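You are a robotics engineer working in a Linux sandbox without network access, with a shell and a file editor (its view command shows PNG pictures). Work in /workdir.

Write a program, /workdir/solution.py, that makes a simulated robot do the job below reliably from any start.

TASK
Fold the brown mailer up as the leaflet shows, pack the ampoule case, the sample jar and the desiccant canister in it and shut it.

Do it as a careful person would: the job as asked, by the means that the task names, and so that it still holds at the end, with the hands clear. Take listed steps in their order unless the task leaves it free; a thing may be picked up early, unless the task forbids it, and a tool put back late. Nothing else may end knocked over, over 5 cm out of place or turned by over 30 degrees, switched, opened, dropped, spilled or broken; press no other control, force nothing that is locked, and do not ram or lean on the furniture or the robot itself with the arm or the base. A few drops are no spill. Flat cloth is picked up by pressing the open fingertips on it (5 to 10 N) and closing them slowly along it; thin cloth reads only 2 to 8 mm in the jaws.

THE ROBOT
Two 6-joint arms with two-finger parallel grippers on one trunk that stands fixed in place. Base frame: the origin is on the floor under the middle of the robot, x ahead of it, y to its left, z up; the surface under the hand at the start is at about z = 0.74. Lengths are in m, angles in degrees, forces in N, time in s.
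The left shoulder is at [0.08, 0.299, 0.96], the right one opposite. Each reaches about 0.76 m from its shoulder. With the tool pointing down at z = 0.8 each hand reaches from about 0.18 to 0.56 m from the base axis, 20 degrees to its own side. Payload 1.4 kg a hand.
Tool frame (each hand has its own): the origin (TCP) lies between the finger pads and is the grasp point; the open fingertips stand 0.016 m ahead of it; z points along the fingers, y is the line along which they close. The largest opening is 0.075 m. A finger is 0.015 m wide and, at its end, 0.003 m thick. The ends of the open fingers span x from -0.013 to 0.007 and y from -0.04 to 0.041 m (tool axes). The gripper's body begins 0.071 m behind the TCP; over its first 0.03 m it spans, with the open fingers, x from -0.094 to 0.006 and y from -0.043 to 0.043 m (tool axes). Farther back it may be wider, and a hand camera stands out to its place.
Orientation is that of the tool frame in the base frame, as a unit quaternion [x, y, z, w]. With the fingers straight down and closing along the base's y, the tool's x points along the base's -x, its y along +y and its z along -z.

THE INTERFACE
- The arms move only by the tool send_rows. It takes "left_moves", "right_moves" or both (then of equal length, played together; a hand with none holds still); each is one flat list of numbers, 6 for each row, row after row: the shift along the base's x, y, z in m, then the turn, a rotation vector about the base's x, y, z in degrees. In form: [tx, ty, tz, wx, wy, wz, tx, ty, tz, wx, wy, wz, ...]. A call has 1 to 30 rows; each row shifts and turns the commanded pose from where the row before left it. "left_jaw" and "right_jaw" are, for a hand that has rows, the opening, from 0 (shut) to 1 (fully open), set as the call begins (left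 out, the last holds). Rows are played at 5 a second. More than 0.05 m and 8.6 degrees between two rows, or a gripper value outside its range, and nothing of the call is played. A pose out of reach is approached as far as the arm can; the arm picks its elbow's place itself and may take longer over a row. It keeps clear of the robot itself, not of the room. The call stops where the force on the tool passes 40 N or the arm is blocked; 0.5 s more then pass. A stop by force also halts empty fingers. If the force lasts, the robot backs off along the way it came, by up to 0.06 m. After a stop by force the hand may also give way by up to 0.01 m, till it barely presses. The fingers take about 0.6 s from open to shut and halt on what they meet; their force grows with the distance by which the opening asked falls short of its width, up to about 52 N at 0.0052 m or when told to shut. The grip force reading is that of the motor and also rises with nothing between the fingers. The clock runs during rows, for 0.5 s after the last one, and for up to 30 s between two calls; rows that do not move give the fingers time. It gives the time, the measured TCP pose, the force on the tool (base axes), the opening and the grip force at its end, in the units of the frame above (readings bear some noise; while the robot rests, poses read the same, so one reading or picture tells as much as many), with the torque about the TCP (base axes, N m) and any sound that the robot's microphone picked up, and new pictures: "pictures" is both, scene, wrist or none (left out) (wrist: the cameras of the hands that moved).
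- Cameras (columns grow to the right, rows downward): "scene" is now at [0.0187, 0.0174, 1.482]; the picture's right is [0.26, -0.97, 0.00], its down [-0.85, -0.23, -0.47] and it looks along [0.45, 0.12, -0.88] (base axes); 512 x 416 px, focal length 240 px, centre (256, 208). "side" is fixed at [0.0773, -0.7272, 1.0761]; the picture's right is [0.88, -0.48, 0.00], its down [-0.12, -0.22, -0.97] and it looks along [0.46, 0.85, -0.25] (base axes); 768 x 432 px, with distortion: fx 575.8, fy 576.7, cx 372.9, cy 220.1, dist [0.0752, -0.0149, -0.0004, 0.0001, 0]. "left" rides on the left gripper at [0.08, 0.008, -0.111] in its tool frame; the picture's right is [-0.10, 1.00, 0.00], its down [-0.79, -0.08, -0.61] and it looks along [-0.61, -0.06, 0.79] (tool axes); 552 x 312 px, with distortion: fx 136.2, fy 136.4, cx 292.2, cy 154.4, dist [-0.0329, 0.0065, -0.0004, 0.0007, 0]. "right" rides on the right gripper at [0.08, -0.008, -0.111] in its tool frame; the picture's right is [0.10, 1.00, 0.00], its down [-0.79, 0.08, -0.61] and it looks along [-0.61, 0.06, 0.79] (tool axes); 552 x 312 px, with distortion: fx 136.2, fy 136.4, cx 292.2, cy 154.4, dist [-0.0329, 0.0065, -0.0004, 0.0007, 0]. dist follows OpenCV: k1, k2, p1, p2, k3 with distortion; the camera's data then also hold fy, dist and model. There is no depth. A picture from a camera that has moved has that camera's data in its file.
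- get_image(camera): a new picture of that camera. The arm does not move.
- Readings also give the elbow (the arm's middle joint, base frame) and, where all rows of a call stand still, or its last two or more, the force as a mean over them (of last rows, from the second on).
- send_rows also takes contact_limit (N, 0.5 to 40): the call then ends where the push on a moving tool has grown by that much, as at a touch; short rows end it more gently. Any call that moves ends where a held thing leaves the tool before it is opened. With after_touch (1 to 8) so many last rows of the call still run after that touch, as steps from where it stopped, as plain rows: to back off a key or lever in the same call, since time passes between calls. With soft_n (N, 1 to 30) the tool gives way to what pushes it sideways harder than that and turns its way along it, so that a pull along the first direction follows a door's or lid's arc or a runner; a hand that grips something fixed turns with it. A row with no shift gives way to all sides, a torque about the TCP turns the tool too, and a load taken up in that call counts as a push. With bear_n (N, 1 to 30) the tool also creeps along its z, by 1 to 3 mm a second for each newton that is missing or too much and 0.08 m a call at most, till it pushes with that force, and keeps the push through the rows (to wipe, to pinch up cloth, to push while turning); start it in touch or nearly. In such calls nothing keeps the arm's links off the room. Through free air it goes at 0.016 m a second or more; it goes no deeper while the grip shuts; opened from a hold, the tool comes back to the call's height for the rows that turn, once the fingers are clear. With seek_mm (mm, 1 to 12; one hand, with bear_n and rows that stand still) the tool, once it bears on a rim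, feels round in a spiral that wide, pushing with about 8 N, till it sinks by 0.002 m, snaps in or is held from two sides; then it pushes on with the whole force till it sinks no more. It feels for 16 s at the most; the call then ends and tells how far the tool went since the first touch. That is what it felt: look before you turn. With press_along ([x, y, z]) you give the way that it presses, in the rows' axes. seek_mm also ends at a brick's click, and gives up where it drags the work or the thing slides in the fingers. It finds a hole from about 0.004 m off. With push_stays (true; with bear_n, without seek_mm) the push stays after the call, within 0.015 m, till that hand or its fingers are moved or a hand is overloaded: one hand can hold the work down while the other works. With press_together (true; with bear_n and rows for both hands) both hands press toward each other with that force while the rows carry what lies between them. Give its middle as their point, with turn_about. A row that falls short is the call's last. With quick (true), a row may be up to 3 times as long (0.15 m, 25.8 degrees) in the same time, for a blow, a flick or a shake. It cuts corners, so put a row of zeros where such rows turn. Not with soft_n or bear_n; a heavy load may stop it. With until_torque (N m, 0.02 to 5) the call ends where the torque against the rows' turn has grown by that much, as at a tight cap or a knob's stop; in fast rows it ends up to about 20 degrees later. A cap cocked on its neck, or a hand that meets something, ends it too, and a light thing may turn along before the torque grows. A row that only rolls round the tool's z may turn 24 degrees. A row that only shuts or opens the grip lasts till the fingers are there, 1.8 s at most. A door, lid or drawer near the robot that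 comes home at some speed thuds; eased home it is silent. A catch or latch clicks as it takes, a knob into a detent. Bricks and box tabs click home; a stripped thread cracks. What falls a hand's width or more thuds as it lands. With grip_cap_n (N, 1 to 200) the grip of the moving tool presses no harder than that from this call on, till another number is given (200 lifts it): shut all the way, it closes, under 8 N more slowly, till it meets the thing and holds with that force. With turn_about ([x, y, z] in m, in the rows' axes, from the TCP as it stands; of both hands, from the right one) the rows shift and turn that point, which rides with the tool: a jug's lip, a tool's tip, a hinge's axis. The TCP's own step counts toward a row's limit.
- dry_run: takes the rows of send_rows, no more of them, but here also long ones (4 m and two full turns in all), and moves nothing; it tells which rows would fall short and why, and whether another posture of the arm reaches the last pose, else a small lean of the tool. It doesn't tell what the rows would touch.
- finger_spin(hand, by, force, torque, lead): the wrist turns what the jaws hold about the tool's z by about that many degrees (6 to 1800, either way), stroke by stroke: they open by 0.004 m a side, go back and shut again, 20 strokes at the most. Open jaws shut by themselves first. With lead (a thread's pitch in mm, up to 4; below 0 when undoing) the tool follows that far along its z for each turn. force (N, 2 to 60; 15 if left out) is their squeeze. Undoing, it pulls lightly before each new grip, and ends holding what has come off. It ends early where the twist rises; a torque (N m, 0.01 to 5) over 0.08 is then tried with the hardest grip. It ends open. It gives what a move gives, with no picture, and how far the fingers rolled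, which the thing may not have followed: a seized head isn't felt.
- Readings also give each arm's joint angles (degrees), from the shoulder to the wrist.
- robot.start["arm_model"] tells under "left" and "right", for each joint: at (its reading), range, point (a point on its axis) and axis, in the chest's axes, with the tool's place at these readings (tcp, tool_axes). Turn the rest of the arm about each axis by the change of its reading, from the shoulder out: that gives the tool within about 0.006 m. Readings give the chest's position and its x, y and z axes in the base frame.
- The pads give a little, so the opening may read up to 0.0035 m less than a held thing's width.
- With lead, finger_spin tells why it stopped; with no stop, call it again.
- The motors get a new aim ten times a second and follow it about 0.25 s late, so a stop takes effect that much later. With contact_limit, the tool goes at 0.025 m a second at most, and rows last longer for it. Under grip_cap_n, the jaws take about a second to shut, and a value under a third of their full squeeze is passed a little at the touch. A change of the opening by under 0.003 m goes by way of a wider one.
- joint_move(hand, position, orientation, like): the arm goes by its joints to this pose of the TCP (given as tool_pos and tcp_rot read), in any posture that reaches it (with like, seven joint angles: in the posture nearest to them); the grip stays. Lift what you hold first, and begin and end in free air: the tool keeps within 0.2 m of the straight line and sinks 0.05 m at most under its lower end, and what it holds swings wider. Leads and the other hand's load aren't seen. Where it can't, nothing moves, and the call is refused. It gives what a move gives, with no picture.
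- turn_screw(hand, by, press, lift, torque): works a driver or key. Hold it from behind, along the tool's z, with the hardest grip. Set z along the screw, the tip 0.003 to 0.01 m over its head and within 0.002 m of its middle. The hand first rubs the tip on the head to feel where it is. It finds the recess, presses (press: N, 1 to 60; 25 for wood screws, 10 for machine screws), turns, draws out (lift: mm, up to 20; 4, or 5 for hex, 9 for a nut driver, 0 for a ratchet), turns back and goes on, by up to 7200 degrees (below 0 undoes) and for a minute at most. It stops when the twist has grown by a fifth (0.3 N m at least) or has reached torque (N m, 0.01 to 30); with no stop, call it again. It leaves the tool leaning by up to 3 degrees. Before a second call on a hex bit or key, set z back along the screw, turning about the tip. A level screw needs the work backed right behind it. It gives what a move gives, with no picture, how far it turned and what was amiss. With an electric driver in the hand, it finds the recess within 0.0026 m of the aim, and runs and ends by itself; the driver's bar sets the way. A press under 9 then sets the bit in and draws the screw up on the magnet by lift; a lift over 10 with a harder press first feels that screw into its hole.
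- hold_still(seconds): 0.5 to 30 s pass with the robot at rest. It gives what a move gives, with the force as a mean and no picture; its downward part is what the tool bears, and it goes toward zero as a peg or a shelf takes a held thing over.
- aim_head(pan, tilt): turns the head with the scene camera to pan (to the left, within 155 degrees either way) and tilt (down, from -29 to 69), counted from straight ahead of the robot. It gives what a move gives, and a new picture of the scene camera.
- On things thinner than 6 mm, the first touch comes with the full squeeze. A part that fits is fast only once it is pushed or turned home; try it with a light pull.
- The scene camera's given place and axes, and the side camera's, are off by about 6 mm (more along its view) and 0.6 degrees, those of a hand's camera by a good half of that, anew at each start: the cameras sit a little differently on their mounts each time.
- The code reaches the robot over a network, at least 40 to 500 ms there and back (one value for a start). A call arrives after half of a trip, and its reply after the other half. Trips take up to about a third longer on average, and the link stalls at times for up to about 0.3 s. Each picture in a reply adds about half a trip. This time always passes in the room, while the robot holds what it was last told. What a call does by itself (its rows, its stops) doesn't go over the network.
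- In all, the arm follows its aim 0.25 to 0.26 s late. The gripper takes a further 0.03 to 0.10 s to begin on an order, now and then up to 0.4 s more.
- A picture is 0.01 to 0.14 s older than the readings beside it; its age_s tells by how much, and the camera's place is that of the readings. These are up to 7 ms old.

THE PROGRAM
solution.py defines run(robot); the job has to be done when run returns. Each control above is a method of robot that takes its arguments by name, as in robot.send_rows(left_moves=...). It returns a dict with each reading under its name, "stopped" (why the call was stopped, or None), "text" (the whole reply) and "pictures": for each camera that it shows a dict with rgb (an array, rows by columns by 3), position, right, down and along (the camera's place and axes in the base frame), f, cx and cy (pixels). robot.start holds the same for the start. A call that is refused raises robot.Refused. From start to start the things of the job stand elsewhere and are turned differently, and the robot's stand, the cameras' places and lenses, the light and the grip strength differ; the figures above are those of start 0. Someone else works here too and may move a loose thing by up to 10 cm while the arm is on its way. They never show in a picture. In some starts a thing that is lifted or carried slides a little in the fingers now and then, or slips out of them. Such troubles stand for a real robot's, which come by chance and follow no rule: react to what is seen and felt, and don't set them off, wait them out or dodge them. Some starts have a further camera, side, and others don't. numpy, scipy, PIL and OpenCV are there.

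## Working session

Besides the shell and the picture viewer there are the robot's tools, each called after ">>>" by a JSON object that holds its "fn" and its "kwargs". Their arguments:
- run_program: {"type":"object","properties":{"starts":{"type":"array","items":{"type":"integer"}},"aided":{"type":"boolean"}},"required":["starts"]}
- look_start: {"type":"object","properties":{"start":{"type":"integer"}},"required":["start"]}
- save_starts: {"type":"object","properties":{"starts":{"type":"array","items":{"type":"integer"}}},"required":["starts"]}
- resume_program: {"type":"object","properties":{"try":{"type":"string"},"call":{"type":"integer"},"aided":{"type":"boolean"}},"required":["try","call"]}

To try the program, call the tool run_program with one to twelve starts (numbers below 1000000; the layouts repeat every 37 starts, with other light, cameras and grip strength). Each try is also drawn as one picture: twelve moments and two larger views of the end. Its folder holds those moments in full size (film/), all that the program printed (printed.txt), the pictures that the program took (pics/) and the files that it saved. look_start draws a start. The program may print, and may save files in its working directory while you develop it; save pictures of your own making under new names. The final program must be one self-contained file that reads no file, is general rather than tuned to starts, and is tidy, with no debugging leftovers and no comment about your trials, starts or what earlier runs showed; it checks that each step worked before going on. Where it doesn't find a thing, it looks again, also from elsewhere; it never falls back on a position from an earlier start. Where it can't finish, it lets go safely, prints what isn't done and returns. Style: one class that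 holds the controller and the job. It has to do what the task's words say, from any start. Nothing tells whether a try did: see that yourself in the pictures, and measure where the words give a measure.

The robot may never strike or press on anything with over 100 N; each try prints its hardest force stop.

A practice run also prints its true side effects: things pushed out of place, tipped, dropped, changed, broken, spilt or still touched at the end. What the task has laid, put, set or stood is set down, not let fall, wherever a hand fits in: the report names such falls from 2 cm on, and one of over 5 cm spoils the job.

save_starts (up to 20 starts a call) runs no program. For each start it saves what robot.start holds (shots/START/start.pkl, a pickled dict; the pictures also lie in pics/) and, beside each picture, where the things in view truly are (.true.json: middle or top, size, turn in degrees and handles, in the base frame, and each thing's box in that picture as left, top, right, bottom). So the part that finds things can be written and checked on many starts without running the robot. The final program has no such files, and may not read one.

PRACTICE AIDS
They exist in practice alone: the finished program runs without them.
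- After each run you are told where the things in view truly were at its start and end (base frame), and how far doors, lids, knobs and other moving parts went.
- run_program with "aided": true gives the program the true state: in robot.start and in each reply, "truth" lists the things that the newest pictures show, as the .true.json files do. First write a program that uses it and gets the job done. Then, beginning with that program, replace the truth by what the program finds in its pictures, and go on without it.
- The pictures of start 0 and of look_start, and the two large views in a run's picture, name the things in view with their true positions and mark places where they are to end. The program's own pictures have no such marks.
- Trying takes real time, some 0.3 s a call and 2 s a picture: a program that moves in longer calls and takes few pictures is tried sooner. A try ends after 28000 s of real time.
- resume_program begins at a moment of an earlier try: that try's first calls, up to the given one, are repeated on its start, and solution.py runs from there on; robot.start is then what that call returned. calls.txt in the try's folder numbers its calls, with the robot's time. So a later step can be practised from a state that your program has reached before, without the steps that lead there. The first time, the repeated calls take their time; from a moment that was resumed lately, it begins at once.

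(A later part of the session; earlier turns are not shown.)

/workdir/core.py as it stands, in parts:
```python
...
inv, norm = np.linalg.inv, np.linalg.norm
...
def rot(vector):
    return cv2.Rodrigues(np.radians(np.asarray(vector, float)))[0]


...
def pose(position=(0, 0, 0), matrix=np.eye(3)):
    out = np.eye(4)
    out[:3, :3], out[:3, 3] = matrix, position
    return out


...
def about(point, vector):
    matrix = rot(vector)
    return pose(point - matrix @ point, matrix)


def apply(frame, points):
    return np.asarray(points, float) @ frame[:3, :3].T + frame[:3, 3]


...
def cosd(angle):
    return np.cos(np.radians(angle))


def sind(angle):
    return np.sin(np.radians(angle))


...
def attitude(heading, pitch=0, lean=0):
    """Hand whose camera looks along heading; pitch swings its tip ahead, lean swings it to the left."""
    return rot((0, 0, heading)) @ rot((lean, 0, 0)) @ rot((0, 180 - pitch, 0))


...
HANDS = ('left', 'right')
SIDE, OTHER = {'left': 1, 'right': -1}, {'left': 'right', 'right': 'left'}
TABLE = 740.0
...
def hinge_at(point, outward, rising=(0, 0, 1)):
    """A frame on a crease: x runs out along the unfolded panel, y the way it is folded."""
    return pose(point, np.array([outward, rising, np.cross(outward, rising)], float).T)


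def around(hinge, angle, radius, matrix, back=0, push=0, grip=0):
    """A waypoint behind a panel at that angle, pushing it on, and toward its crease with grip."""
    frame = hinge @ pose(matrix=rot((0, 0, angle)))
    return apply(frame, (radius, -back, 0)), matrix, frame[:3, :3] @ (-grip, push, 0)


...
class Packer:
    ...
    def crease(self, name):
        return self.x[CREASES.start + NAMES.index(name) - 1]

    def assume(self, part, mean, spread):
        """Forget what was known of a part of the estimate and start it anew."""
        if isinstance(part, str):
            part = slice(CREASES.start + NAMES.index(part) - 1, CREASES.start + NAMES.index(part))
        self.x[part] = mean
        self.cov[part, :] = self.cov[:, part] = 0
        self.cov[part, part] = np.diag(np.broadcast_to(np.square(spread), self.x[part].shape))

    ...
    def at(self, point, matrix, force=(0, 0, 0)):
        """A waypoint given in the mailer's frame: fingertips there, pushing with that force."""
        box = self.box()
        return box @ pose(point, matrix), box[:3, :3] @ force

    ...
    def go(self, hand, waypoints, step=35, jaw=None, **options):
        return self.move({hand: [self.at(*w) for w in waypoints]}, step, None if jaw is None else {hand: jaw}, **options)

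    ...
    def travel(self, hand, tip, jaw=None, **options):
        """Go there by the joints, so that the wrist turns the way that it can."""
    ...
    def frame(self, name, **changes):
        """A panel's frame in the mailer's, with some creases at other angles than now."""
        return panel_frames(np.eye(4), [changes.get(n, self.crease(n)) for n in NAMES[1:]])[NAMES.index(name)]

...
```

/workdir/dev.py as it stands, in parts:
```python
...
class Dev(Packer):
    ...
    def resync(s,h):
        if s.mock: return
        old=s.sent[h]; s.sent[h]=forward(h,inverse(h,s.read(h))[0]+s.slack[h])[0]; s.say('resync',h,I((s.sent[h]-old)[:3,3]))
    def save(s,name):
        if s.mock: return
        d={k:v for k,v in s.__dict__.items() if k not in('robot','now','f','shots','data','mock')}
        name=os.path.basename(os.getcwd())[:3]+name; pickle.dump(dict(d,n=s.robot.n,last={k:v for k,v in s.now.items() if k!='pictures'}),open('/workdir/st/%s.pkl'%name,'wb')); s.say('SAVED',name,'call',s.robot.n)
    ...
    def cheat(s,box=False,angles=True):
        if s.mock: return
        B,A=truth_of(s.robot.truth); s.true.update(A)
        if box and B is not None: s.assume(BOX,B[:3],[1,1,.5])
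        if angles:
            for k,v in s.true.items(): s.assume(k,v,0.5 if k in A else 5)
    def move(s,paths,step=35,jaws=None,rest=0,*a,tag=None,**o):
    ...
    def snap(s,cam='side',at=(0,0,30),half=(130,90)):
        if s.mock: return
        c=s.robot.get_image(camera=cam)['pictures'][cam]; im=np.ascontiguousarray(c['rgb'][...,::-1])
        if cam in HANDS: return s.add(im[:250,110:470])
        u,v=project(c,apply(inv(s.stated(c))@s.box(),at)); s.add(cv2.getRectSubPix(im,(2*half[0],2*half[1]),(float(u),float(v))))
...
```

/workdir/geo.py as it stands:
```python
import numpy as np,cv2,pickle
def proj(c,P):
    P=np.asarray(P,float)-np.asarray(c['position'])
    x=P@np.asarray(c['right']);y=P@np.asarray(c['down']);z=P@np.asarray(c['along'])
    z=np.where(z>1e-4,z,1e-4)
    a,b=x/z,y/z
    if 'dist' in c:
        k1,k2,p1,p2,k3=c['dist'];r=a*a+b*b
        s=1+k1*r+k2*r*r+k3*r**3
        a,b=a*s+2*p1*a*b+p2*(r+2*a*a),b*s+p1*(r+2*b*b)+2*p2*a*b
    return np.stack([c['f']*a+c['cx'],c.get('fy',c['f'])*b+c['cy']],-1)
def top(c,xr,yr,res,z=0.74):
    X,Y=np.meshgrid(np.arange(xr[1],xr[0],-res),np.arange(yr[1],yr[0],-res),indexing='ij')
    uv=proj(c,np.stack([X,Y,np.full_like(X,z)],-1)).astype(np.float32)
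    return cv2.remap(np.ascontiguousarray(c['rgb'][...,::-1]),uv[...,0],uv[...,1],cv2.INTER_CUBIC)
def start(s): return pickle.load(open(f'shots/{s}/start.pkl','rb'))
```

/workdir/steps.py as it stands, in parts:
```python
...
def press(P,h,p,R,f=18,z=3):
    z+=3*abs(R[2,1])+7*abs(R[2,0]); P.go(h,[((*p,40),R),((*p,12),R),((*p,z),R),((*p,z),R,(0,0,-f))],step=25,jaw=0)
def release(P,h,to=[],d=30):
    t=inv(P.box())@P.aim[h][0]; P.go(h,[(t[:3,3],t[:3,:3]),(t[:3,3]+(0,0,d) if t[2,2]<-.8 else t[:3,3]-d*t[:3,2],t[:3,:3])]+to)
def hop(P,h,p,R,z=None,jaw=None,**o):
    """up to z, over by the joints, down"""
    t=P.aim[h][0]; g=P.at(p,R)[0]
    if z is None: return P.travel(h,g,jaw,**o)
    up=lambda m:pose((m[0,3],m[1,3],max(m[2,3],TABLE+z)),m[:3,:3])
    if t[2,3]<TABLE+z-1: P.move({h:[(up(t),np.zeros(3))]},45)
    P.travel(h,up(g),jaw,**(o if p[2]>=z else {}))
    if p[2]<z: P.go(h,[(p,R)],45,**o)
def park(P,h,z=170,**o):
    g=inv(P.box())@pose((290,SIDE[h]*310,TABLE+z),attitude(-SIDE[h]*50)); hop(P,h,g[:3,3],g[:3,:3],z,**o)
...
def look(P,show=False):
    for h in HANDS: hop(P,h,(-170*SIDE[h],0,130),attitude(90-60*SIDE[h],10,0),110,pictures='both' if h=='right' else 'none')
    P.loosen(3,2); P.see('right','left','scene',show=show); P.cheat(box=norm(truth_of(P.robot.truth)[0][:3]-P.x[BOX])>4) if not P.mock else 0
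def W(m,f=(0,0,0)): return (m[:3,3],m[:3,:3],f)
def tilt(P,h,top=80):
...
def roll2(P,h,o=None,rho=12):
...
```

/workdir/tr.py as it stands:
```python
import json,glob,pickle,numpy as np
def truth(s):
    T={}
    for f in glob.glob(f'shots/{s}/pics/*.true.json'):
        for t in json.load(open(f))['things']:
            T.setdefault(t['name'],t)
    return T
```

```bash
cd /workdir && cat dev.py
```

```text
import os,pickle,numpy as np,cv2,traceback,copy
from core import *
import core
np.set_printoptions(precision=1,suppress=True,linewidth=220)
TN={'front wall':'front','back wall':'back','lid':'lid','tuck flap':'tuck'}
for h in HANDS: TN.update({h+' front ear':h+' front ear',h+' back ear':h+' back ear',h+' lid wing':h+' wing',h+' outer wall':h+' outer',h+' wall top':h+' rim',h+' inner wall':h+' inner'})
I=lambda v:','.join('%d'%round(a) for a in v)
def short(n): w=n.split(); return n if len(w)==1 else w[0][0].upper()+(''.join(a[0] for a in w[1:]) if len(w)>2 else w[1][:3])
def truth_of(r):
    A={};B=None
    for t in r.get('truth',[]):
        if t['name']=='brown mailer': B=np.array([t['centre'][0]*1e3,t['centre'][1]*1e3,t['yaw'],t['tilt']])
        elif 'now' in t and t['name'][13:] in TN: A[TN[t['name'][13:]]]=t['now']
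    for t in r.get('truth',[]):
        w=t['name'].split()[-2:]
        if w[1]=='ear' and w[0] not in A and B is not None:
            a=np.array(t['axis'])*np.sign(t['axis'][2]); A[w[0]]=atand(a[2],(a@rot((0,0,B[2])))[1]*(1 if w[0]=='back' else -1))
    return B,A
def overlay(P,pic,k=2,edges=True):
    im=cv2.resize(np.ascontiguousarray(pic['rgb'][...,::-1]),None,fx=k,fy=k,interpolation=cv2.INTER_CUBIC)
    if edges:
        for p in P.card_edges(pic,P.x)[0]: cv2.circle(im,tuple(np.round((p+0.5)*k-0.5).astype(int).tolist()),1,(255,0,255),-1)
    return im
class Tap:
    """logs every call"""
    def __init__(s,r,n=0): s.r=r; s.start=r.start; s.log=[]; s.n=n; s.Refused=getattr(r,'Refused',Exception); s.truth=r.start
    def __getattr__(s,name):
        def f(**k):
            r=getattr(s.r,name)(**k); s.log.append((name,k,r)); s.n+=name!='dry_run'
            if r.get('truth'): s.truth=r
            return r
        return f
class Dev(Packer):
    strict=True; keys=(); peek=False
    def __init__(s,robot,state=None):
        if state: s.robot=Tap(robot); s.now=robot.start; s.touch={h:np.zeros(3) for h in HANDS}
        else: super().__init__(Tap(robot))
        s.mock=getattr(robot,'mock',None) is True; s.f=open('out.txt','w'); s.shots=[]; s.data=[]; s.true={}
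        if state:
            d=pickle.load(open(state,'rb')); s.robot.n=d.pop('n'); last=d.pop('last'); s.__dict__.update(d)
            for h in HANDS:
                new=s.read(h); s.now=last; old=s.read(h); s.now=robot.start
                if norm((new-old)[:3,3])>2:
                    dq=inverse(h,new)[0]-inverse(h,old)[0]; s.sent[h]=forward(h,inverse(h,s.sent[h])[0]+dq)[0]; s.angles[h]=s.angles[h]+dq; s.aim[h]=(s.tip(h),s.aim[h][1]); s.say('RESYNC',h,I((new-old)[:3,3]))
    def resync(s,h):
        if s.mock: return
        old=s.sent[h]; s.sent[h]=forward(h,inverse(h,s.read(h))[0]+s.slack[h])[0]; s.say('resync',h,I((s.sent[h]-old)[:3,3]))
    def save(s,name):
        if s.mock: return
        d={k:v for k,v in s.__dict__.items() if k not in('robot','now','f','shots','data','mock')}
        name=os.path.basename(os.getcwd())[:3]+name; pickle.dump(dict(d,n=s.robot.n,last={k:v for k,v in s.now.items() if k!='pictures'}),open('/workdir/st/%s.pkl'%name,'wb')); s.say('SAVED',name,'call',s.robot.n)
    def say(s,*a): print(*a,file=s.f,flush=True)
    def tr(s):
        B,A=truth_of(s.robot.truth); s.true.update(A)
        A={short(k):'%.0f'%(round(v)+0) for k,v in sorted(A.items())}; A['M']='' if B is None else '%d,%d,%d/%d'%tuple(B); last=s.__dict__.setdefault('shown',{})
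        out=' '.join(k+'='+v for k,v in A.items() if last.get(k,'0')!=v); last.update(A); return out+''.join(' ?'+k for k in s.keys if k not in A)
    def cheat(s,box=False,angles=True):
        if s.mock: return
        B,A=truth_of(s.robot.truth); s.true.update(A)
        if box and B is not None: s.assume(BOX,B[:3],[1,1,.5])
        if angles:
            for k,v in s.true.items(): s.assume(k,v,0.5 if k in A else 5)
    def move(s,paths,step=35,jaws=None,rest=0,*a,tag=None,**o):
        if a: s.say('  RESUMED')
        elif tag and s.peek: o.setdefault('pictures',s.peek)
        why=super().move(paths,step,jaws,rest,*a,**o)
        if tag or why:
            for h in paths:
                B=inv(s.box()); t=(B@s.tip(h))[:3,3]; snd=[l for l in s.now['text'].split('\n') if any(w in l for w in('sound','heard','short','reach','meet','click','micro'))]
                s.say(s.robot.n,tag,h[0].upper(),I(t),'e',I(t-(B@paths[h][-1][0])[:3,3]),'F',I(s.effort(h)),*(['g%.1f'%s.gap(h)] if s.gap(h)>.3 else []),s.tr(),(why or '')[:150],*[l[:170] for l in snd])
        if why and s.strict and not a: raise Setback(why)
        return why
    def note(s,*a):
        hs=[h for h in a if isinstance(h,str) and h in HANDS]
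        s.say(s.robot.n,*[('%.1f'%v if isinstance(v,(float,np.floating)) else v) for v in a],*(['F',s.effort(hs[0]),'o',s.where(OTHER[hs[0]])] if hs else []),s.tr(),*s.sounds())
    def sounds(s): return [l for l in s.now['text'].split('\n') if any(w in l for w in('sound','heard','short','reach','meet','click','micro'))]
    def both(s,l,r,step=35,jaws=None,**o): return s.move({'left':[s.at(*p) for p in l],'right':[s.at(*p) for p in r]},step,jaws,**o)
    def see(s,*cams,show=False,fingers=False,cheat=True):
        if s.mock: return
        for c in cams:
            p=s.shoot(c)
            if cheat: s.cheat()
            s.data.append(dict(pic={k:v for k,v in p.items() if k not in('brown','light')},x=s.x.copy(),cov=s.cov.copy(),mount=s.mount,true=dict(s.true),B=truth_of(s.robot.truth)[0],n=s.robot.n))
            if fingers and c in HANDS: s.fit_fingers(p)
            r,_=s.fit_card(p); s.say('  see',c,len(r),(abs(np.nan_to_num(r,nan=9))<1).sum(),I(s.x[BOX]))
            if show: s.add(overlay(s,p,2)[:560,150:959] if c in HANDS else overlay(s,p))
    def add(s,im):
        im=cv2.resize(im,(520,360),interpolation=cv2.INTER_AREA if im.shape[0]>360 else cv2.INTER_CUBIC); cv2.putText(im,str(s.robot.n),(4,18),0,0.6,(0,0,255),2); s.shots.append(im)
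    def snap(s,cam='side',at=(0,0,30),half=(130,90)):
        if s.mock: return
        c=s.robot.get_image(camera=cam)['pictures'][cam]; im=np.ascontiguousarray(c['rgb'][...,::-1])
        if cam in HANDS: return s.add(im[:250,110:470])
        u,v=project(c,apply(inv(s.stated(c))@s.box(),at)); s.add(cv2.getRectSubPix(im,(2*half[0],2*half[1]),(float(u),float(v))))
    def done(s):
        pickle.dump(s.robot.log,open('log.pkl','wb')); pickle.dump(s.data,open('data.pkl','wb'))
        S=s.shots or [np.zeros((10,10,3),np.uint8)]; S=S+[S[0]*0]*(-len(S)%3); im=np.vstack([np.hstack(S[i:i+3]) for i in range(0,len(S),3)])
        cv2.imwrite('/workdir/v/last.png',im); cv2.imwrite('shots.png',im)
        s.f.close(); open('/workdir/v/last.txt','w').write(open('out.txt').read())
def low(p,R,g,F=(0,0,0)):
    y=R[:,1]*np.sign(R[2,1]); return (np.array(p)+y*g/2,R,F)
```

>>> {"fn": "resume_program", "kwargs": {"try": "040_start36", "call": 46, "aided": true}}

```text
start 36: the program ran to its end; ended at 284 s after 77 calls; force stops 0; side effects: none; picture: runs/049_start36/film.png
truly, at the start (base frame, m): brown mailer middle [0.416, 0.098, 0.741], turned -179.0 degrees; ampoule case middle [0.468, -0.249, 0.749], turned -117.0 degrees; brown mailer inside top [0.416, 0.094, 0.743], turned -179.0 degrees; sample jar middle [0.409, 0.336, 0.752], turned 157.0 degrees; desiccant canister middle [0.53, 0.244, 0.748], turned 15.0 degrees; brown mailer right lid wing middle [0.314, -0.068, 0.741], turned to 0.0 degrees (shut 90.0, open 0.0); brown mailer lid middle [0.417, -0.067, 0.741], turned to -0.0 degrees (shut 90.0, open 0.0); brown mailer tuck flap middle [0.418, -0.144, 0.741], turned to -0.0 degrees (shut 90.0, open 0.0); brown mailer right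 back ear middle [0.303, 0.015, 0.741], turned to 0.0 degrees (shut 90.0, open 0.0); brown mailer back wall middle [0.416, 0.015, 0.741], turned to -0.0 degrees (shut 90.0, open 0.0); brown mailer right front ear middle [0.301, 0.178, 0.741], turned to -0.0 degrees (shut 90.0, open 0.0); brown mailer right outer wall middle [0.293, 0.097, 0.741], turned to -0.0 degrees (shut 90.0, open 0.0); brown mailer right wall top middle [0.261, 0.096, 0.741], turned to -0.0 degrees (shut 90.0, open 0.0); brown mailer right inner wall middle [0.229, 0.096, 0.741], turned to -0.0 degrees (shut 90.0, open 0.0); brown mailer left lid wing middle [0.52, -0.066, 0.741], turned to 0.0 degrees (shut 90.0, open 0.0); brown mailer front wall middle [0.415, 0.18, 0.741], turned to 0.0 degrees (shut 90.0, open 0.0)
truly, at the end (base frame, m): brown mailer middle [0.404, 0.074, 0.741], turned -89.0 degrees; ampoule case middle [0.468, -0.244, 0.749], turned -116.0 degrees; brown mailer inside top [0.408, 0.074, 0.743], turned -89.0 degrees; sample jar middle [0.408, 0.338, 0.752], turned 159.0 degrees; desiccant canister middle [0.427, 0.312, 0.748], turned -111.0 degrees; brown mailer left front ear middle [0.367, 0.164, 0.773], turned to 88.2 degrees (shut 90.0, open 0.0); brown mailer right inner wall middle [0.405, -0.113, 0.742], turned to 0.0 degrees (shut 90.0, open 0.0); brown mailer left back ear middle [0.441, 0.164, 0.774], turned to 90.3 degrees (shut 90.0, open 0.0); brown mailer right front ear middle [0.369, -0.018, 0.773], turned to 87.0 degrees (shut 90.0, open 0.0); brown mailer left inner wall middle [0.402, 0.261, 0.742], turned to -0.1 degrees (shut 90.0, open 0.0); brown mailer right wall top middle [0.405, -0.081, 0.742], turned to 0.3 degrees (shut 90.0, open 0.0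); brown mailer left wall top middle [0.402, 0.229, 0.742], turned to -0.1 degrees (shut 90.0, open 0.0); brown mailer right back ear middle [0.443, -0.011, 0.774], turned to 101.5 degrees (shut 90.0, open 0.0); brown mailer left lid wing middle [0.518, 0.178, 0.823], turned to -0.0 degrees (shut 90.0, open 0.0); brown mailer right lid wing middle [0.52, -0.028, 0.823], turned to -0.0 degrees (shut 90.0, open 0.0); brown mailer left outer wall middle [0.402, 0.196, 0.742], turned to 0.1 degrees (shut 90.0, open 0.0)
truly, parts that move: brown mailer right lid wing turns from 90 (shut) to 0 (open) degrees: 0 at the start, 0 to 0 on the way, -0 at the end; brown mailer lid turns from 90 (shut) to 0 (open) degrees: -0 at the start, -46.6 to -0 on the way, -45.6 at the end; brown mailer tuck flap turns from 90 (shut) to 0 (open) degrees: -0 at the start, -1.2 to -0 on the way, -1.2 at the end; brown mailer right back ear turns from 90 (shut) to 0 (open) degrees: 0 at the start, -44.5 to 171.8 on the way, 101.5 at the end; brown mailer back wall turns from 90 (shut) to 0 (open) degrees: -0 at the start, -0 to 107.4 on the way, 74.9 at the end; brown mailer right front ear turns from 90 (shut) to 0 (open) degrees: -0 at the start, -43.7 to 148.4 on the way, 87 at the end; brown mailer right outer wall turns from 90 (shut) to 0 (open) degrees: -0 at the start, -0 to 0.1 on the way, 0.1 at the end; brown mailer right wall top turns from 90 (shut) to 0 (open) degrees: -0 at the start, -0 to 0.3 on the way, 0.3 at the end
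```

```bash
cd /workdir && cut -c1-220 v/last.txt | head -70
```

```text
RESYNC left 21,-16,39
resync right -7,5,-6
carry 10 left [-62.  -52.3  37.5]
52 grasp L -63,-53,38 e -1,-1,0 F 0,0,1 g2.6 front=92 Lbe=-44 M=415,98,-179/0 
53 carry L 59,-35,37 e -3,1,-1 F 1,-1,2 g2.6 back=89 M=407,74,-90/0 
  box [409.2  68.1 -90.1]
  see right 323 198 406,74,-89
  see left 327 160 409,74,-90
  see scene 330 273 409,74,-90
resync right 5,4,-2
resync left -1,-1,-1
SAVED 049b0 call 59
64 hold L -43,-32,7 e -1,-3,1 F 1,1,-19 back=88 front=85 M=403,74,-89/0 
66 beside R 92,-98,23 e 2,-7,0 F 0,1,-1 M=404,74,-89/0 
67 bend -10 -10 [119 -81] 1.9 front=86 Rfe=-3
68 bend 22 22 [115 -83] 2.2 Rfe=34
69 bend 62 58 [114 -84] 3.1 Rfe=62 M=404,74,-88/0
70 bend 98 108 [113 -83] 1.2 Rfe=105
71 bend 148 157 [113 -77] 1.0 Rfe=147
73 back R 113,-35,29 e 1,-5,0 F 0,1,0 front=83 Rfe=87 
76 beside R 118,109,20 e 2,-3,2 F -2,1,-1  
77 round R 133,69,20 e 10,-3,-6 F -3,-1,0 back=107 Rbe=-16 M=404,74,-89/0 
78 bend 40 27 [131  74] 3.8 back=98 Rbe=18 M=403,74,-89/0
79 bend 67 81 [135  77] 2.0 back=92 Rbe=79
80 bend 121 118 [124  83] 4.2 back=81 Rbe=120
81 bend 158 168 [115  85] 5.5 Rbe=172 M=404,74,-89/0
83 back R 113,23,26 e 3,-5,-1 F -3,2,-2 Rbe=102 
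  see right 320 205 406,74,-88
  see left 275 186 406,74,-88
  see scene 342 301 406,74,-88
95 hold R 46,-37,5 e 4,-8,-1 F 0,1,-18 front=82 M=403,73,-89/0 
97 beside L -91,-95,20 e -1,-2,-1 F 0,0,0  
98 bend -10 4 [-115  -84] 1.7 Lfe=6
99 bend 22 31 [-118  -82] 1.3 Lfe=31
100 bend 71 77 [-117  -83] 1.2 Lfe=72
101 bend 117 121 [-121  -77] 0.0 Lfe=113
102 bend 160 153 [-121  -77] 0.8 front=81 Lfe=148
103 bend 160 155 [-121  -78] 1.1 front=80
105 back L -113,-34,29 e -1,-2,-1 F 0,0,0 Lfe=88 
108 beside L -112,112,20 e 4,0,2 F -1,-1,1  
109 round L -127,80,22 e -4,2,-1 F 1,-2,1 back=87 Lbe=-11 
110 bend 40 48 [-122   73] 0.7 Lbe=42
111 bend 88 84 [-119   78] 1.1 Lbe=78
112 bend 124 128 [-117   82] 0.2 back=82 Lbe=118
113 bend 160 163 [-119   82] 0.5 back=75 Lbe=154
115 back L -111,33,34 e -1,2,4 F 0,0,1 Lbe=90 
  see right 283 198 407,72,-89
  see left 287 200 406,73,-89
  see scene 335 296 406,73,-89
SAVED 049b1 call 122
```

View /workdir/v/last.png

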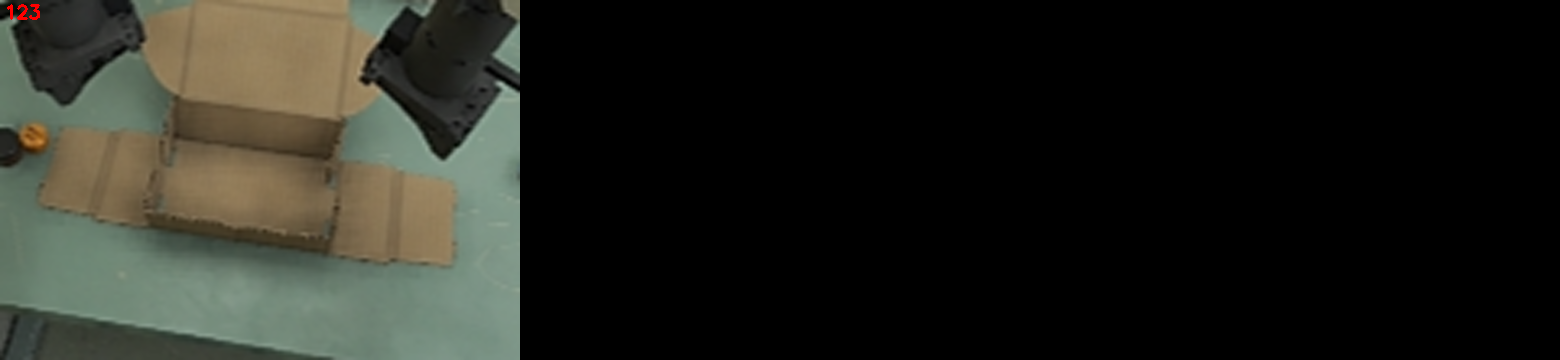

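```bash
cd /workdir && cat > exp.py <<'EOF'
from steps import *
STATE='/workdir/st/049b1.pkl'
def main(P):
    P.card=True; P.keys=('back','front')
    P.cheat(box=True)
    tilt(P,'right'); look(P); tilt(P,'left'); look(P); P.save('c1'); P.snap('scene',half=(80,55))
    for h in HANDS: 
        if P.mock: P.assume(h+' outer',38,1)
    P.peek='wrist'; P.keys=('right rim','right inner','right outer')
    R=attitude(90,22,-15); hop(P,'left',(-42,0,70),R,100,jaw=0); press(P,'left',(-42,0),R,17); P.cheat(box=True)
    w=roll2(P,'right','left')
    P.go('right',[w[:2]],jaw=30,rest=3,tag='let'); P.snap('right')
EOF
python mock.py 36 2>&1 | tail -20
```

```text
[('l', array([-15., -68., 100.]))] arms=-13 cmd=-26
[('l', array([-15., -68.,  78.]))] arms=-10 cmd=-12
[('l', array([-15., -60.,  33.]))] arms=-8 cmd=-17
grasp arms=-6 cmd=-17 l:front=-2
tilt arms=-20 cmd=-30 l:front=-6
down arms=-20 cmd=-28 l:front=-6
[('l', array([-15., -57.,  33.]))] arms=-20 cmd=-28
off arms=-34 cmd=-37
[('l', array([-15., -57., 110.]))] arms=-27 cmd=-31
[('l', array([-170.,   -0.,  130.]))] arms=-23 cmd=-31
[('l', array([-42.,   0.,   6.]))] l:floor=2
up r:Rinn=-2
roll100 r:Rfe=4
roll120 r:Rfe=3
roll135 r:Rfe=2
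roll150 r:Rfe=2
roll165 r:Rfe=2
roll180 r:Rfe=2 r:Rbe=-1
squeeze r:Rfe=-0 r:Rbe=1
time 82
```

```bash
cd /workdir && cat > exp.py <<'EOF'
from steps import *
STATE='/workdir/st/049b1.pkl'
def main(P):
    P.card=True; P.keys=('back','front')
    P.cheat(box=True)
    park(P,'left'); P.resync('left'); tilt(P,'right'); park(P,'right',pictures='both'); P.cheat(box=True); tilt(P,'left'); look(P); P.save('c1'); P.snap('scene',half=(80,55))
    for h in HANDS: 
        if P.mock: P.assume(h+' outer',38,1)
    P.peek='wrist'; P.keys=('right rim','right inner','right outer')
    R=attitude(90,22,-15); hop(P,'left',(-42,0,70),R,100,jaw=0); press(P,'left',(-42,0),R,17); P.cheat(box=True)
    w=roll2(P,'right','left')
    P.go('right',[w[:2]],jaw=30,rest=3,tag='let'); P.snap('right')
EOF
python mock.py 36 2>&1 | tail -30; cat mock.py
```

```text
[('r', array([ 15., -68., 100.]))] arms=-13 cmd=-5 rreach=-22 rlim=0
[('r', array([ 15., -68.,  78.]))] arms=-8 cmd=-5 rreach=-18 rlim=3
[('r', array([ 15., -60.,  33.]))] arms=-14 cmd=-12 rreach=-18 rlim=5
grasp arms=-6 cmd=-2 rreach=-17 rlim=9 r:front=-2
tilt arms=-6 cmd=10 rreach=-28 rlim=6 r:front=-6
down arms=-6 cmd=6 rreach=-28 rlim=6 r:front=-6
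[('r', array([ 15., -57.,  33.]))] arms=-6 cmd=6 rreach=-28 rlim=6
off arms=-4 cmd=5 rreach=-35 rlim=-1
[('r', array([ 15., -57., 170.]))] arms=-12 cmd=1 rreach=-54 rlim=-8
[('r', array([ 382., -120.,  170.]))] arms=30 rreach=-22 rlim=-9
grasp l:front=-2
tilt l:front=-6
down l:front=-6
[('l', array([-42.,   0.,   6.]))] l:floor=2
up r:Rinn=-2
roll100 r:Rfe=4
roll120 r:Rfe=3
roll135 r:Rfe=2
roll150 r:Rfe=2
roll165 r:Rfe=2
roll180 r:Rfe=2 r:Rbe=-1
squeeze r:Rfe=-0 r:Rbe=1
time 85
import sys,pickle,numpy as np,kin,core
from dev import *
from geo import start
from tr import truth
def clear(S,frames):
    o={}
    for k,(n,v) in enumerate(PANELS.items()):
        Q=apply(inv(frames[k]),S[:,:3]); P=np.array(v[3],float); E=np.roll(P,-1,0)-P
        d=Q[:,None,:2]-P; t=np.clip((d*E).sum(2)/(E*E).sum(1),0,1); e=norm(d-t[...,None]*E,axis=2).min(1)
        c=np.clip(np.round((Q[:,:2]+(225,120))*2),0,(899,799)).astype(int); e[CHART[c[:,1],c[:,0]]==k]=0
        o[short(n)]=(np.hypot(e,Q[:,2]-1.5)-1.5-S[:,3]).min()
    return o
def body(h,tip,gap):
    M=tip@inv(TIP); M=M.copy(); M[:3,3]/=1e3; S,q,m=kin.body(h,M,gap/1e3); return S,q,m
class Rob:
    mock=True
    def __init__(s,st): s.start=st
    def __getattr__(s,n): return lambda **k:s.start
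class Mock:
    t=0; card=False
    def move(s,paths,step=35,jaws=None,rest=0,tag=None,**o):
        s.g=getattr(s,'g',None) or {h:Packer.gap(s,h) for h in HANDS}; s.g.update(jaws or {}); w={}
        R={h:s.route(h,p,step) for h,p in paths.items()}; n=max(map(len,R.values())); s.t+=0.2*(n+rest)+0.8
        def lo(k,v): w[k]=min(w.get(k,1e9),v)
        for i in range(n):
            for h in R: s.aim[h]=R[h][min(i,len(R[h])-1)]
            B={h:body(h,s.aim[h][0],s.g[h]) for h in HANDS}; lo('arms',kin.dist(B['left'][0],B['right'][0])*1e3)
            s.cm=getattr(s,'cm',{h:s.sent[h] for h in HANDS})
            for h in R:
                s.cm[h]=s.command(h,*s.aim[h])
                if o.get('braced'): b=o['braced']; s.cm[b]=s.command(b,s.aim[b][0],s.aim[b][1]-s.aim[h][1]*(.5,.5,0))
            lo('cmd',kin.dist(*[body(h,s.cm[h]@TIP,s.g[h])[0] for h in HANDS])*1e3)
            for h in R:
                S,q,m=B[h]; qc,mc=inverse(h,s.cm[h]); lo(h[0]+'reach',min(m*1e3,mc)); lo(h[0]+'lim',np.minimum(qc-LOWEST,HIGHEST-qc).min()+12); lo(h[0]+'plate',kin.plate(S)*1e3)
                S=S*1e3; far=norm(S[:,:3]-s.aim[h][0][:3,3],axis=1)>75; lo(h[0]+'table',(S[far,2]-S[far,3]-740).min()+10)
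                if s.card:
                    for k,v in clear(S,panel_frames(s.box(),s.x[CREASES])).items():
                        if v<4: lo(h[0]+':'+k,v)
        t=' '.join('%s=%.0f'%kv for kv in w.items() if kv[1]<(45 if kv[0]=='arms' else 20))
        if t: print(tag or [(h[0],s.where(h).round()) for h in R],t)
    def note(s,*a): pass
    def effort(s,h): return s.aim[h][1]@s.box()[:3,:3]
    def tip(s,h): return s.aim[h][0] if h in s.aim else Packer.tip(s,h)
if __name__=='__main__':
    import exp
    if exp.STATE: st=pickle.load(open(exp.STATE,'rb'))['last']; st['pictures']=start(0)['pictures']
    else: st=start(int(sys.argv[1])); st['truth']=list(truth(int(sys.argv[1])).values())
    class MD(Mock,getattr(exp,'Exp',Dev)): pass
    P=MD(Rob(st),exp.STATE); exp.main(P); print('time',round(P.t))
```

```bash
cd /workdir && cat >> steps.py <<'EOF'
def tilt(P,h,top=52):
    s=-SIDE[h]; th=P.crease('front')
    G=lambda a:pose(apply(P.frame('front',front=a),(18*s,-88,1.5)),rot((90-a,0,0))@attitude(90+90*s,4))
    g=G(th); a=pose((0,-6,45))@g; hop(P,h,a[:3,3],a[:3,:3],85,jaw=34)
    P.go(h,[W(g)],15); P.go(h,[W(g)],jaw=0,rest=1,tag='grasp')
    g=G(88); T=lambda a:about(np.array([93.3*s,0,1.5]),(0,s*a,0))@g
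    P.go(h,[W(g)]+[W(T(a)) for a in np.linspace(0,top,5)[1:]],20,tag='tilt',rest=8)
    P.go(h,[W(T(a)) for a in np.linspace(top,0,5)[1:]],20,tag='down')
    P.go(h,[W(g)],jaw=30,rest=1); P.go(h,[W(pose((0,0,50))@g)],tag='off')
EOF
python mock.py 36 2>&1 | tail -30
```

```text
grasp r:front=-2
tilt r:front=-4
down r:front=-0
[('r', array([ 18., -55., 170.]))] rreach=17
grasp l:front=-2
tilt l:front=-3
down l:front=1
[('l', array([-42.,   0.,   6.]))] l:floor=2
up r:Rinn=-2
roll100 r:Rfe=4
roll120 r:Rfe=3
roll135 r:Rfe=2
roll150 r:Rfe=2
roll165 r:Rfe=2
roll180 r:Rfe=2 r:Rbe=-1
squeeze r:Rfe=-0 r:Rbe=1
time 80
```

>>> {"fn": "resume_program", "kwargs": {"try": "049_start36", "call": 122, "aided": true}}

```text
start 36: the program ran to its end; ended at 363 s after 55 calls; force stops 0; side effects: sample box is still touched; sample box right inner is still touched; sample box right front ear is still touched; picture: runs/050_start36/film.png
truly, at the start (base frame, m): brown mailer middle [0.416, 0.098, 0.741], turned -179.0 degrees; ampoule case middle [0.468, -0.249, 0.749], turned -117.0 degrees; brown mailer inside top [0.416, 0.094, 0.743], turned -179.0 degrees; sample jar middle [0.409, 0.336, 0.752], turned 157.0 degrees; desiccant canister middle [0.53, 0.244, 0.748], turned 15.0 degrees; brown mailer right lid wing middle [0.314, -0.068, 0.741], turned to 0.0 degrees (shut 90.0, open 0.0); brown mailer lid middle [0.417, -0.067, 0.741], turned to -0.0 degrees (shut 90.0, open 0.0); brown mailer tuck flap middle [0.418, -0.144, 0.741], turned to -0.0 degrees (shut 90.0, open 0.0); brown mailer right back ear middle [0.303, 0.015, 0.741], turned to 0.0 degrees (shut 90.0, open 0.0); brown mailer back wall middle [0.416, 0.015, 0.741], turned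 to -0.0 degrees (shut 90.0, open 0.0); brown mailer right front ear middle [0.301, 0.178, 0.741], turned to -0.0 degrees (shut 90.0, open 0.0); brown mailer right outer wall middle [0.293, 0.097, 0.741], turned to -0.0 degrees (shut 90.0, open 0.0); brown mailer right wall top middle [0.261, 0.096, 0.741], turned to -0.0 degrees (shut 90.0, open 0.0); brown mailer right inner wall middle [0.229, 0.096, 0.741], turned to -0.0 degrees (shut 90.0, open 0.0); brown mailer left lid wing middle [0.52, -0.066, 0.741], turned to 0.0 degrees (shut 90.0, open 0.0); brown mailer front wall middle [0.415, 0.18, 0.741], turned to 0.0 degrees (shut 90.0, open 0.0)
truly, at the end (base frame, m): brown mailer middle [0.391, 0.065, 0.741], turned -89.0 degrees; ampoule case middle [0.468, -0.244, 0.749], turned -116.0 degrees; brown mailer inside top [0.395, 0.065, 0.743], turned -89.0 degrees; sample jar middle [0.405, 0.347, 0.752], turned 163.0 degrees; desiccant canister middle [0.441, 0.344, 0.748], turned -108.0 degrees; brown mailer right front ear middle [0.359, -0.013, 0.769], turned to 120.6 degrees (shut 90.0, open 0.0); brown mailer right inner wall middle [0.393, -0.052, 0.757], turned to 13.8 degrees (shut 90.0, open 0.0); brown mailer right back ear middle [0.428, -0.02, 0.772], turned to 100.2 degrees (shut 90.0, open 0.0); brown mailer right outer wall middle [0.393, -0.057, 0.744], turned to 4.6 degrees (shut 90.0, open 0.0); brown mailer left front ear middle [0.36, 0.155, 0.769], turned to 88.2 degrees (shut 90.0, open 0.0); brown mailer left back ear middle [0.425, 0.156, 0.773], turned to 89.7 degrees (shut 90.0, open 0.0); brown mailer right wall top middle [0.394, -0.083, 0.748], turned to 146.8 degrees (shut 90.0, open 0.0); brown mailer front wall middle [0.337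, 0.064, 0.77], turned to 89.9 degrees (shut 90.0, open 0.0); brown mailer left outer wall middle [0.39, 0.188, 0.742], turned to 1.8 degrees (shut 90.0, open 0.0); brown mailer back wall middle [0.45, 0.066, 0.77], turned to 80.9 degrees (shut 90.0, open 0.0); brown mailer left wall top middle [0.389, 0.22, 0.743], turned to 0.7 degrees (shut 90.0, open 0.0)
truly, parts that move: brown mailer right lid wing turns from 90 (shut) to 0 (open) degrees: 0 at the start, 0 to 0 on the way, -0 at the end; brown mailer lid turns from 90 (shut) to 0 (open) degrees: -0 at the start, -46.6 to -0 on the way, -46.2 at the end; brown mailer tuck flap turns from 90 (shut) to 0 (open) degrees: -0 at the start, -1.2 to -0 on the way, -1.1 at the end; brown mailer right back ear turns from 90 (shut) to 0 (open) degrees: 0 at the start, -44.5 to 168.2 on the way, 100.2 at the end; brown mailer back wall turns from 90 (shut) to 0 (open) degrees: -0 at the start, -0 to 95.5 on the way, 80.9 at the end; brown mailer right front ear turns from 90 (shut) to 0 (open) degrees: -0 at the start, -43.7 to 149.5 on the way, 120.6 at the end; brown mailer right outer wall turns from 90 (shut) to 0 (open) degrees: -0 at the start, -0 to 90.4 on the way, 4.6 at the end; brown mailer right wall top turns from 90 (shut) to 0 (open) degrees: -0 at the start, -0 to 154.6 on the way, 146.8 at the end
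```

```bash
cd /workdir && cut -c1-220 v/last.txt | head -70
```

```text
resync left 1,1,3
128 grasp R 24,-63,36 e 6,-3,1 F -1,0,0 g2.4 back=76 front=79 Lfe=89 Rbe=99 Rfe=88 M=399,74,-90/0 
129 tilt R 78,-58,82 e 5,-3,0 F -2,1,0 g2.4 front=89 Rbe=98 Rfe=87 Rout=50 Rrim=1 M=401,40,-91/52 
130 down R 24,-59,38 e 6,-4,2 F 0,0,0 g2.4 front=88 Rout=24 M=399,73,-90/0 
132 off R 24,-60,82 e 6,-5,-3 F 0,0,1 g29.6 Rout=23 
138 grasp L -19,-57,29 e -1,-2,-6 F 0,0,3 g2.2 front=89 M=394,72,-91/0 
139 tilt L -74,-56,76 e 0,-1,-6 F -2,-1,3 g2.8 front=83 Linn=4 Lout=11 Lrim=4 Rout=21 M=397,120,-89/20 
140 down L -2,-40,51 e 16,15,16 F -2,0,-5 g3.0 front=86 Linn=1 Lout=3 Lrim=1 M=413,63,-90/8 
142 off L -16,-53,84 e 2,2,-2 F 0,0,0 g29.6 Lout=2 M=394,65,-89/18 
  see right 287 174 393,67,-89
  see left 297 158 393,67,-89
  see scene 334 298 393,67,-89
SAVED 050c1 call 146
153 up R 100,-6,110 e 2,-6,1 F -2,1,-1 back=78 Rfe=88 Rinn=5 Rout=83 Rrim=6 M=391,65,-89/0 ?right rim ?right inner ?right outer 
154 50 R 52,-6,86 e 2,-6,0 F -2,1,-4 Rfe=90 Rinn=14 Rout=90 Rrim=47 ?right rim ?right inner ?right outer 
155 slide R 70,-4,67 e -7,-4,-2 F 1,-1,-2 Rbe=97 Rfe=88 Rinn=12 Rout=74 Rrim=87 ?right rim ?right inner ?right outer 
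157 rim75 R 69,-4,66 e -6,-4,2 F 1,0,-7 Rinn=13 Rrim=86 ?right rim ?right inner ?right outer 
158 rim88 R 68,-4,65 e -6,-4,6 F 2,1,-9 Rbe=99 Rinn=17 Rout=75 Rrim=84 ?right rim ?right inner ?right outer 
159 rim100 R 67,-4,64 e -8,-4,9 F 4,1,-11 Rbe=100 Rinn=29 Rout=76 Rrim=75 ?right rim ?right inner ?right outer 
160 rim105 R 67,-4,63 e -9,-4,10 F 7,1,-16 Rbe=101 Rinn=41 Rout=77 Rrim=66 ?right rim ?right inner ?right outer 
163 off R 97,-5,88 e 5,-5,0 F -2,1,-2 back=80 Rbe=97 Rinn=26 Rout=58 Rrim=51 ?right rim ?right inner ?right outer 
SAVED 050r1 call 163
165 roll55 R 88,-8,72 e 1,-8,5 F -5,3,-7 g75.0 Rbe=96 Rinn=32 Rout=34 Rrim=90 ?right rim ?right inner ?right outer 
166 roll80 R 88,-7,68 e 17,-7,14 F -17,7,-16 g59.8 Rbe=110 Rfe=109 Rinn=14 Rout=40 Rrim=106 ?right rim ?right inner ?right outer 
167 roll100 R 88,-6,67 e 17,-6,29 F -23,11,-24 g61.4 back=81 Rbe=111 Rfe=112 Rinn=-14 Rrim=131 ?right rim ?right inner ?right outer 
168 roll120 R 89,-5,63 e 16,-5,35 F -22,11,-27 g53.0 Rbe=115 Rfe=119 Rinn=-16 Rout=41 Rrim=132 ?right rim ?right inner ?right outer 
170 roll135 R 93,-6,56 e 17,-6,32 F -16,9,-24 g43.5 front=85 Rbe=107 Rfe=108 Rinn=-15 Rout=37 ?right rim ?right inner ?right outer 
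171 roll150 R 95,-8,17 e 15,-8,-5 F -3,0,-2 g33.8 front=92 Lfe=88 Rbe=106 Rfe=114 Rinn=16 Rout=2 Rrim=155 ?right rim ?right inner ?right outer 
172 roll165 R 92,-7,18 e 7,-7,-2 F 0,0,0 g22.8 front=91 Rbe=108 Rfe=115 Rinn=15 Rout=6 Rrim=152 ?right rim ?right inner ?right outer 
173 roll180 R 93,-6,22 e 3,-6,2 F 0,0,0 g12.5 front=90 Rbe=104 Rfe=109 Rrim=148 ?right rim ?right inner ?right outer 
174 squeeze R 91,-5,22 e 1,-5,3 F 0,0,0 Rbe=102 Rfe=104 Rinn=16 Rout=4 Rrim=149 ?right rim ?right inner ?right outer 
176 let R 91,-5,22 e 1,-5,3 F 0,0,0 g30.1 Rbe=100 Rfe=121 Rinn=14 Rout=5 Rrim=147 ?right rim ?right inner ?right outer 
```

View /workdir/v/last.png

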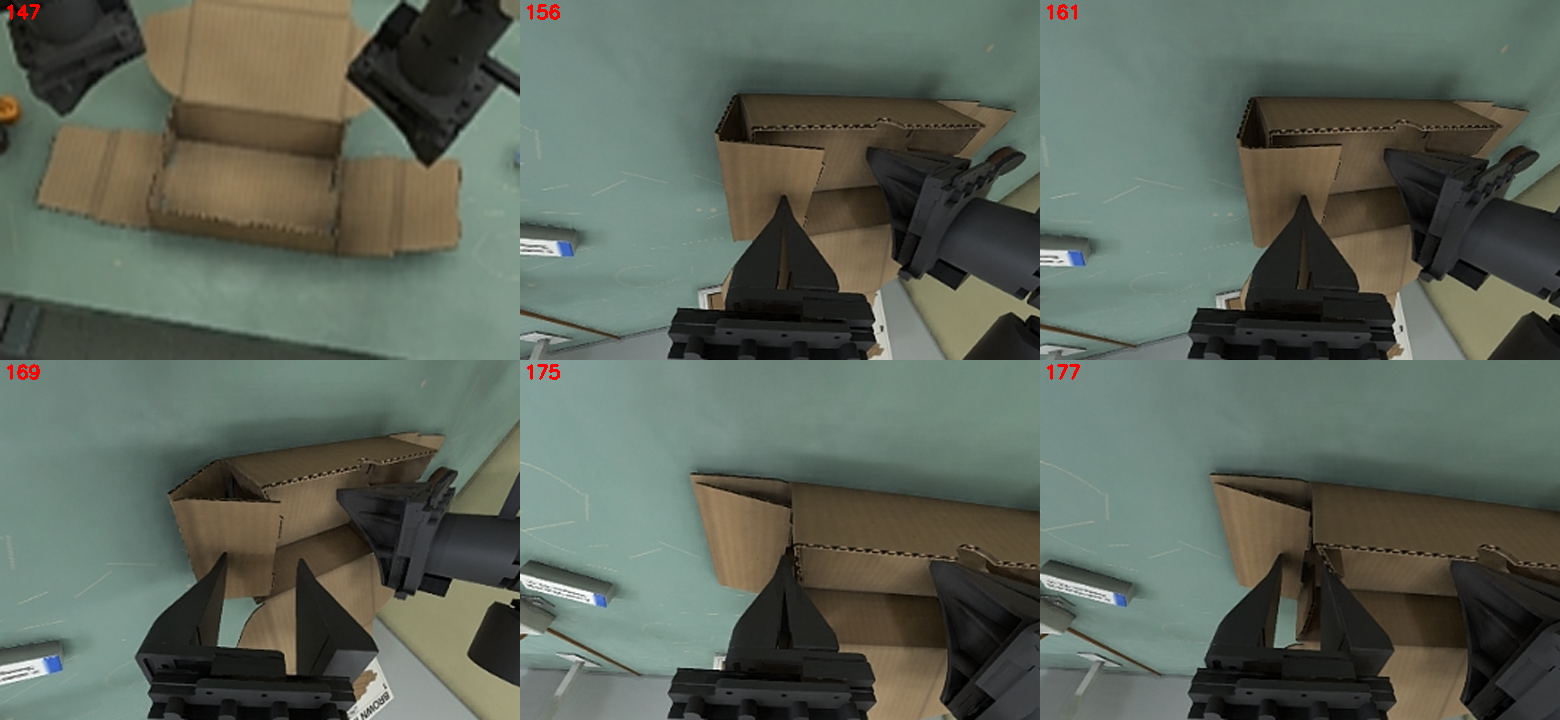

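```bash
cd /workdir && cat >> steps.py <<'EOF'
def hop(P,h,p,R,z=None,jaw=None,**o):
    """up to z, over by the joints, down"""
    t=P.aim[h][0]; g=P.at(p,R)[0]
    up=lambda m:pose((m[0,3],m[1,3],max(m[2,3],TABLE+z)),m[:3,:3])
    if t[2,3]<TABLE+z-1: P.move({h:[(up(t),np.zeros(3))]},45)
    P.travel(h,up(g),jaw,**(o if p[2]>=z else {}))
    if p[2]<z: P.go(h,[(p,R)],45,**o)
    P.resync(h)
def tilt(P,h,which,top=55):
    s=-SIDE[h]; t=1 if which=='back' else -1; name=h+' '+which+' ear'; th=P.crease(which)
    G=lambda a:pose(apply(P.frame(name,**{which:a,name:90}),(s*(120 if t>0 else 116),t*82,1.5)),rot((t*(a-90),0,0))@attitude(90,28 if t>0 else 15))
    g=G(th); a=pose((0,0,48))@g; hop(P,h,a[:3,3],a[:3,:3],85,jaw=34)
    P.go(h,[W(g)],15); P.go(h,[W(g)],jaw=0,rest=1,tag='grasp')
    g=G(93); T=lambda a:about(np.array([93.3*s,0,1.5]),(0,s*a,0))@g
    P.go(h,[W(T(a),(0,0,-2)) for a in np.linspace(0,top,5)[1:]],20,tag='tilt',rest=8)
    g=G(90); P.go(h,[W(T(a),(0,0,-1)) for a in np.linspace(top,0,5)[1:]],20,tag='down')
    P.go(h,[W(g)],jaw=24,rest=1); P.go(h,[W(pose((0,0,50))@g)],tag='off')
def span(P,h,outer,rim,inner,lean,gap=None,rho=40,f=2.8,pitch=15,hug=0):
    """upper fingertip on the inner panel; gap so that the lower one lies on the outer wall"""
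    s=-SIDE[h]; ch={h+' outer':outer,h+' rim':rim,h+' inner':inner}
    Fi,Fo=P.frame(h+' inner',**ch),P.frame(h+' outer',**ch); pi=apply(Fi,(s*(158+rho),0,0))
    R=attitude(90,pitch,s*lean); y=np.array([-s*cosd(lean),0,sind(lean)])
    if gap is None: gap=apply(inv(Fo),pi)[2]/(y@Fo[:3,2])
    return (pi-y*gap/2,R,f*Fi[:3,2]+hug*Fo[:3,2]),gap
def roll3(P,h,o):
    s=-SIDE[h]; a0=P.crease(h+' outer'); H=hinge_at((93.3*s,0,1.5),(s,0,0)); L=attitude(90,15,35*s)
    p=around(H,a0-12,114,L,4); hop(P,h,p[0]+(22*s,0,25),L,85,jaw=0)
    P.go(h,[(p[0]+(22*s,0,0),L),p]+[around(H,a,r,L,4,1.3) for a,r in((a0,110),(45,107),(65,104),(80,104),(90,104))],step=25,tag='up',braced=o)
    for gap in(20,40,55): P.go(h,[span(P,h,90,10,5,38,gap+3,f=2)[0]],jaw=gap,step=15,braced=o)
    S=lambda *a,**k:span(P,h,*a,**k)[0]
    P.go(h,[S(90,a,12,42,56) for a in(20,35,50)],step=15,tag='50',braced=o)
    P.go(h,[S(75,76,11,45,55),S(55,104,10,50,55)],step=10,tag='wiggle',braced=o,rest=8); P.snap(h)
    P.go(h,[S(70,75,5,48,55,f=1),S(90,60,8,38,55,f=1.5,hug=2)],step=10,tag='in',braced=o)
    P.go(h,[S(90,82,12,29,55,hug=3)],step=10,tag='flat',braced=o); P.snap(h)
    for inner,lean in((30,25),(50,18),(65,11),(78,5),(88,0)):
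        w,g=span(P,h,90,90,inner,lean,hug=3,f=3); P.go(h,[w],jaw=g,step=10,tag='roll%d'%inner,braced=o)
        if inner in(65,): P.snap(h)
    P.go(h,[w[:2]],jaw=0,rest=5,grip_cap_n=10,tag='squeeze'); P.snap(h)
    P.go(h,[w[:2]],jaw=30,rest=3,grip_cap_n=200,tag='let'); P.snap(h)
    return w
EOF
sed -i "s/def resync(s,h):/def resync(s,h,say=False):/; s/s.say('resync',h,I((s.sent\[h\]-old)\[:3,3\]))/(say or norm((s.sent[h]-old)[:3,3])>6) and s.say('resync',h,I((s.sent[h]-old)[:3,3]))/" dev.py
sed -i "s/+''.join(' ?'+k for k in s.keys if k not in A)/+''.join(' ?'+short(k) for k in s.keys if short(k) not in A)/" dev.py
cat > exp.py <<'EOF'
from steps import *
STATE='/workdir/st/049b1.pkl'
def main(P):
    P.card=True; P.keys=('back','front')
    P.cheat(box=True)
    park(P,'left'); tilt(P,'right','back'); park(P,'right',pictures='both'); P.cheat(box=True); tilt(P,'left','front'); look(P); P.save('c1'); P.snap('scene',half=(80,55))
    for h in HANDS: 
        if P.mock: P.assume(h+' outer',23,1)
    P.peek='wrist'
    for h in ('left','right'):
        s=-SIDE[h]; o=OTHER[h]; P.keys=(h+' rim',h+' inner',h+' outer')
        R=attitude(90,22,-15*s); hop(P,o,(-42*s,0,70),R,100,jaw=0,pictures='both'); P.cheat(box=True); press(P,o,(-42*s,0),R,17)
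        w=roll3(P,h,o); release(P,h,d=70); release(P,o,d=80); look(P)
EOF
python mock.py 36 2>&1 | tail -50
```

```text
grasp r:Rbe=-3
tilt r:Rbe=0
down r:Rbe=-1
[('r', array([90., 24., 30.]))] r:Rbe=2
off r:Rbe=2
grasp l:Lfe=-2
tilt l:Lfe=-4
down l:Lfe=-5
[('r', array([42.,  0.,  6.]))] r:floor=2
up l:Linn=-3
wiggle l:Lout=2 l:Lrim=4 l:Linn=2
roll50 l:Lfe=3
roll65 l:Lfe=3
roll88 l:Lfe=4
squeeze l:Lfe=0 l:Lbe=-0
[('r', array([42.,  0., 86.]))] r:floor=2
[('l', array([-42.,   0.,   6.]))] l:floor=2
up r:Rinn=-3
wiggle r:Rout=3 r:Rinn=3
roll30 r:Rfe=3
roll50 r:Rfe=2
roll65 r:Rfe=2
roll78 r:Rfe=3 r:Rbe=2
roll88 r:Rfe=2 r:Rbe=-1
squeeze r:Rfe=-1 r:Rbe=1
[('l', array([-42.,   0.,  86.]))] l:floor=2
time 140
```

```bash
cd /workdir && cat exp.py && ls runs | tail -3
```

```text
from steps import *
STATE='/workdir/st/049b1.pkl'
def main(P):
    P.card=True; P.keys=('back','front')
    P.cheat(box=True)
    park(P,'left'); tilt(P,'right','back'); park(P,'right',pictures='both'); P.cheat(box=True); tilt(P,'left','front'); look(P); P.save('c1'); P.snap('scene',half=(80,55))
    for h in HANDS: 
        if P.mock: P.assume(h+' outer',23,1)
    P.peek='wrist'
    for h in ('left','right'):
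        s=-SIDE[h]; o=OTHER[h]; P.keys=(h+' rim',h+' inner',h+' outer')
        R=attitude(90,22,-15*s); hop(P,o,(-42*s,0,70),R,100,jaw=0,pictures='both'); P.cheat(box=True); press(P,o,(-42*s,0),R,17)
        w=roll3(P,h,o); release(P,h,d=70); release(P,o,d=80); look(P)
048_start36
049_start36
050_start36
```

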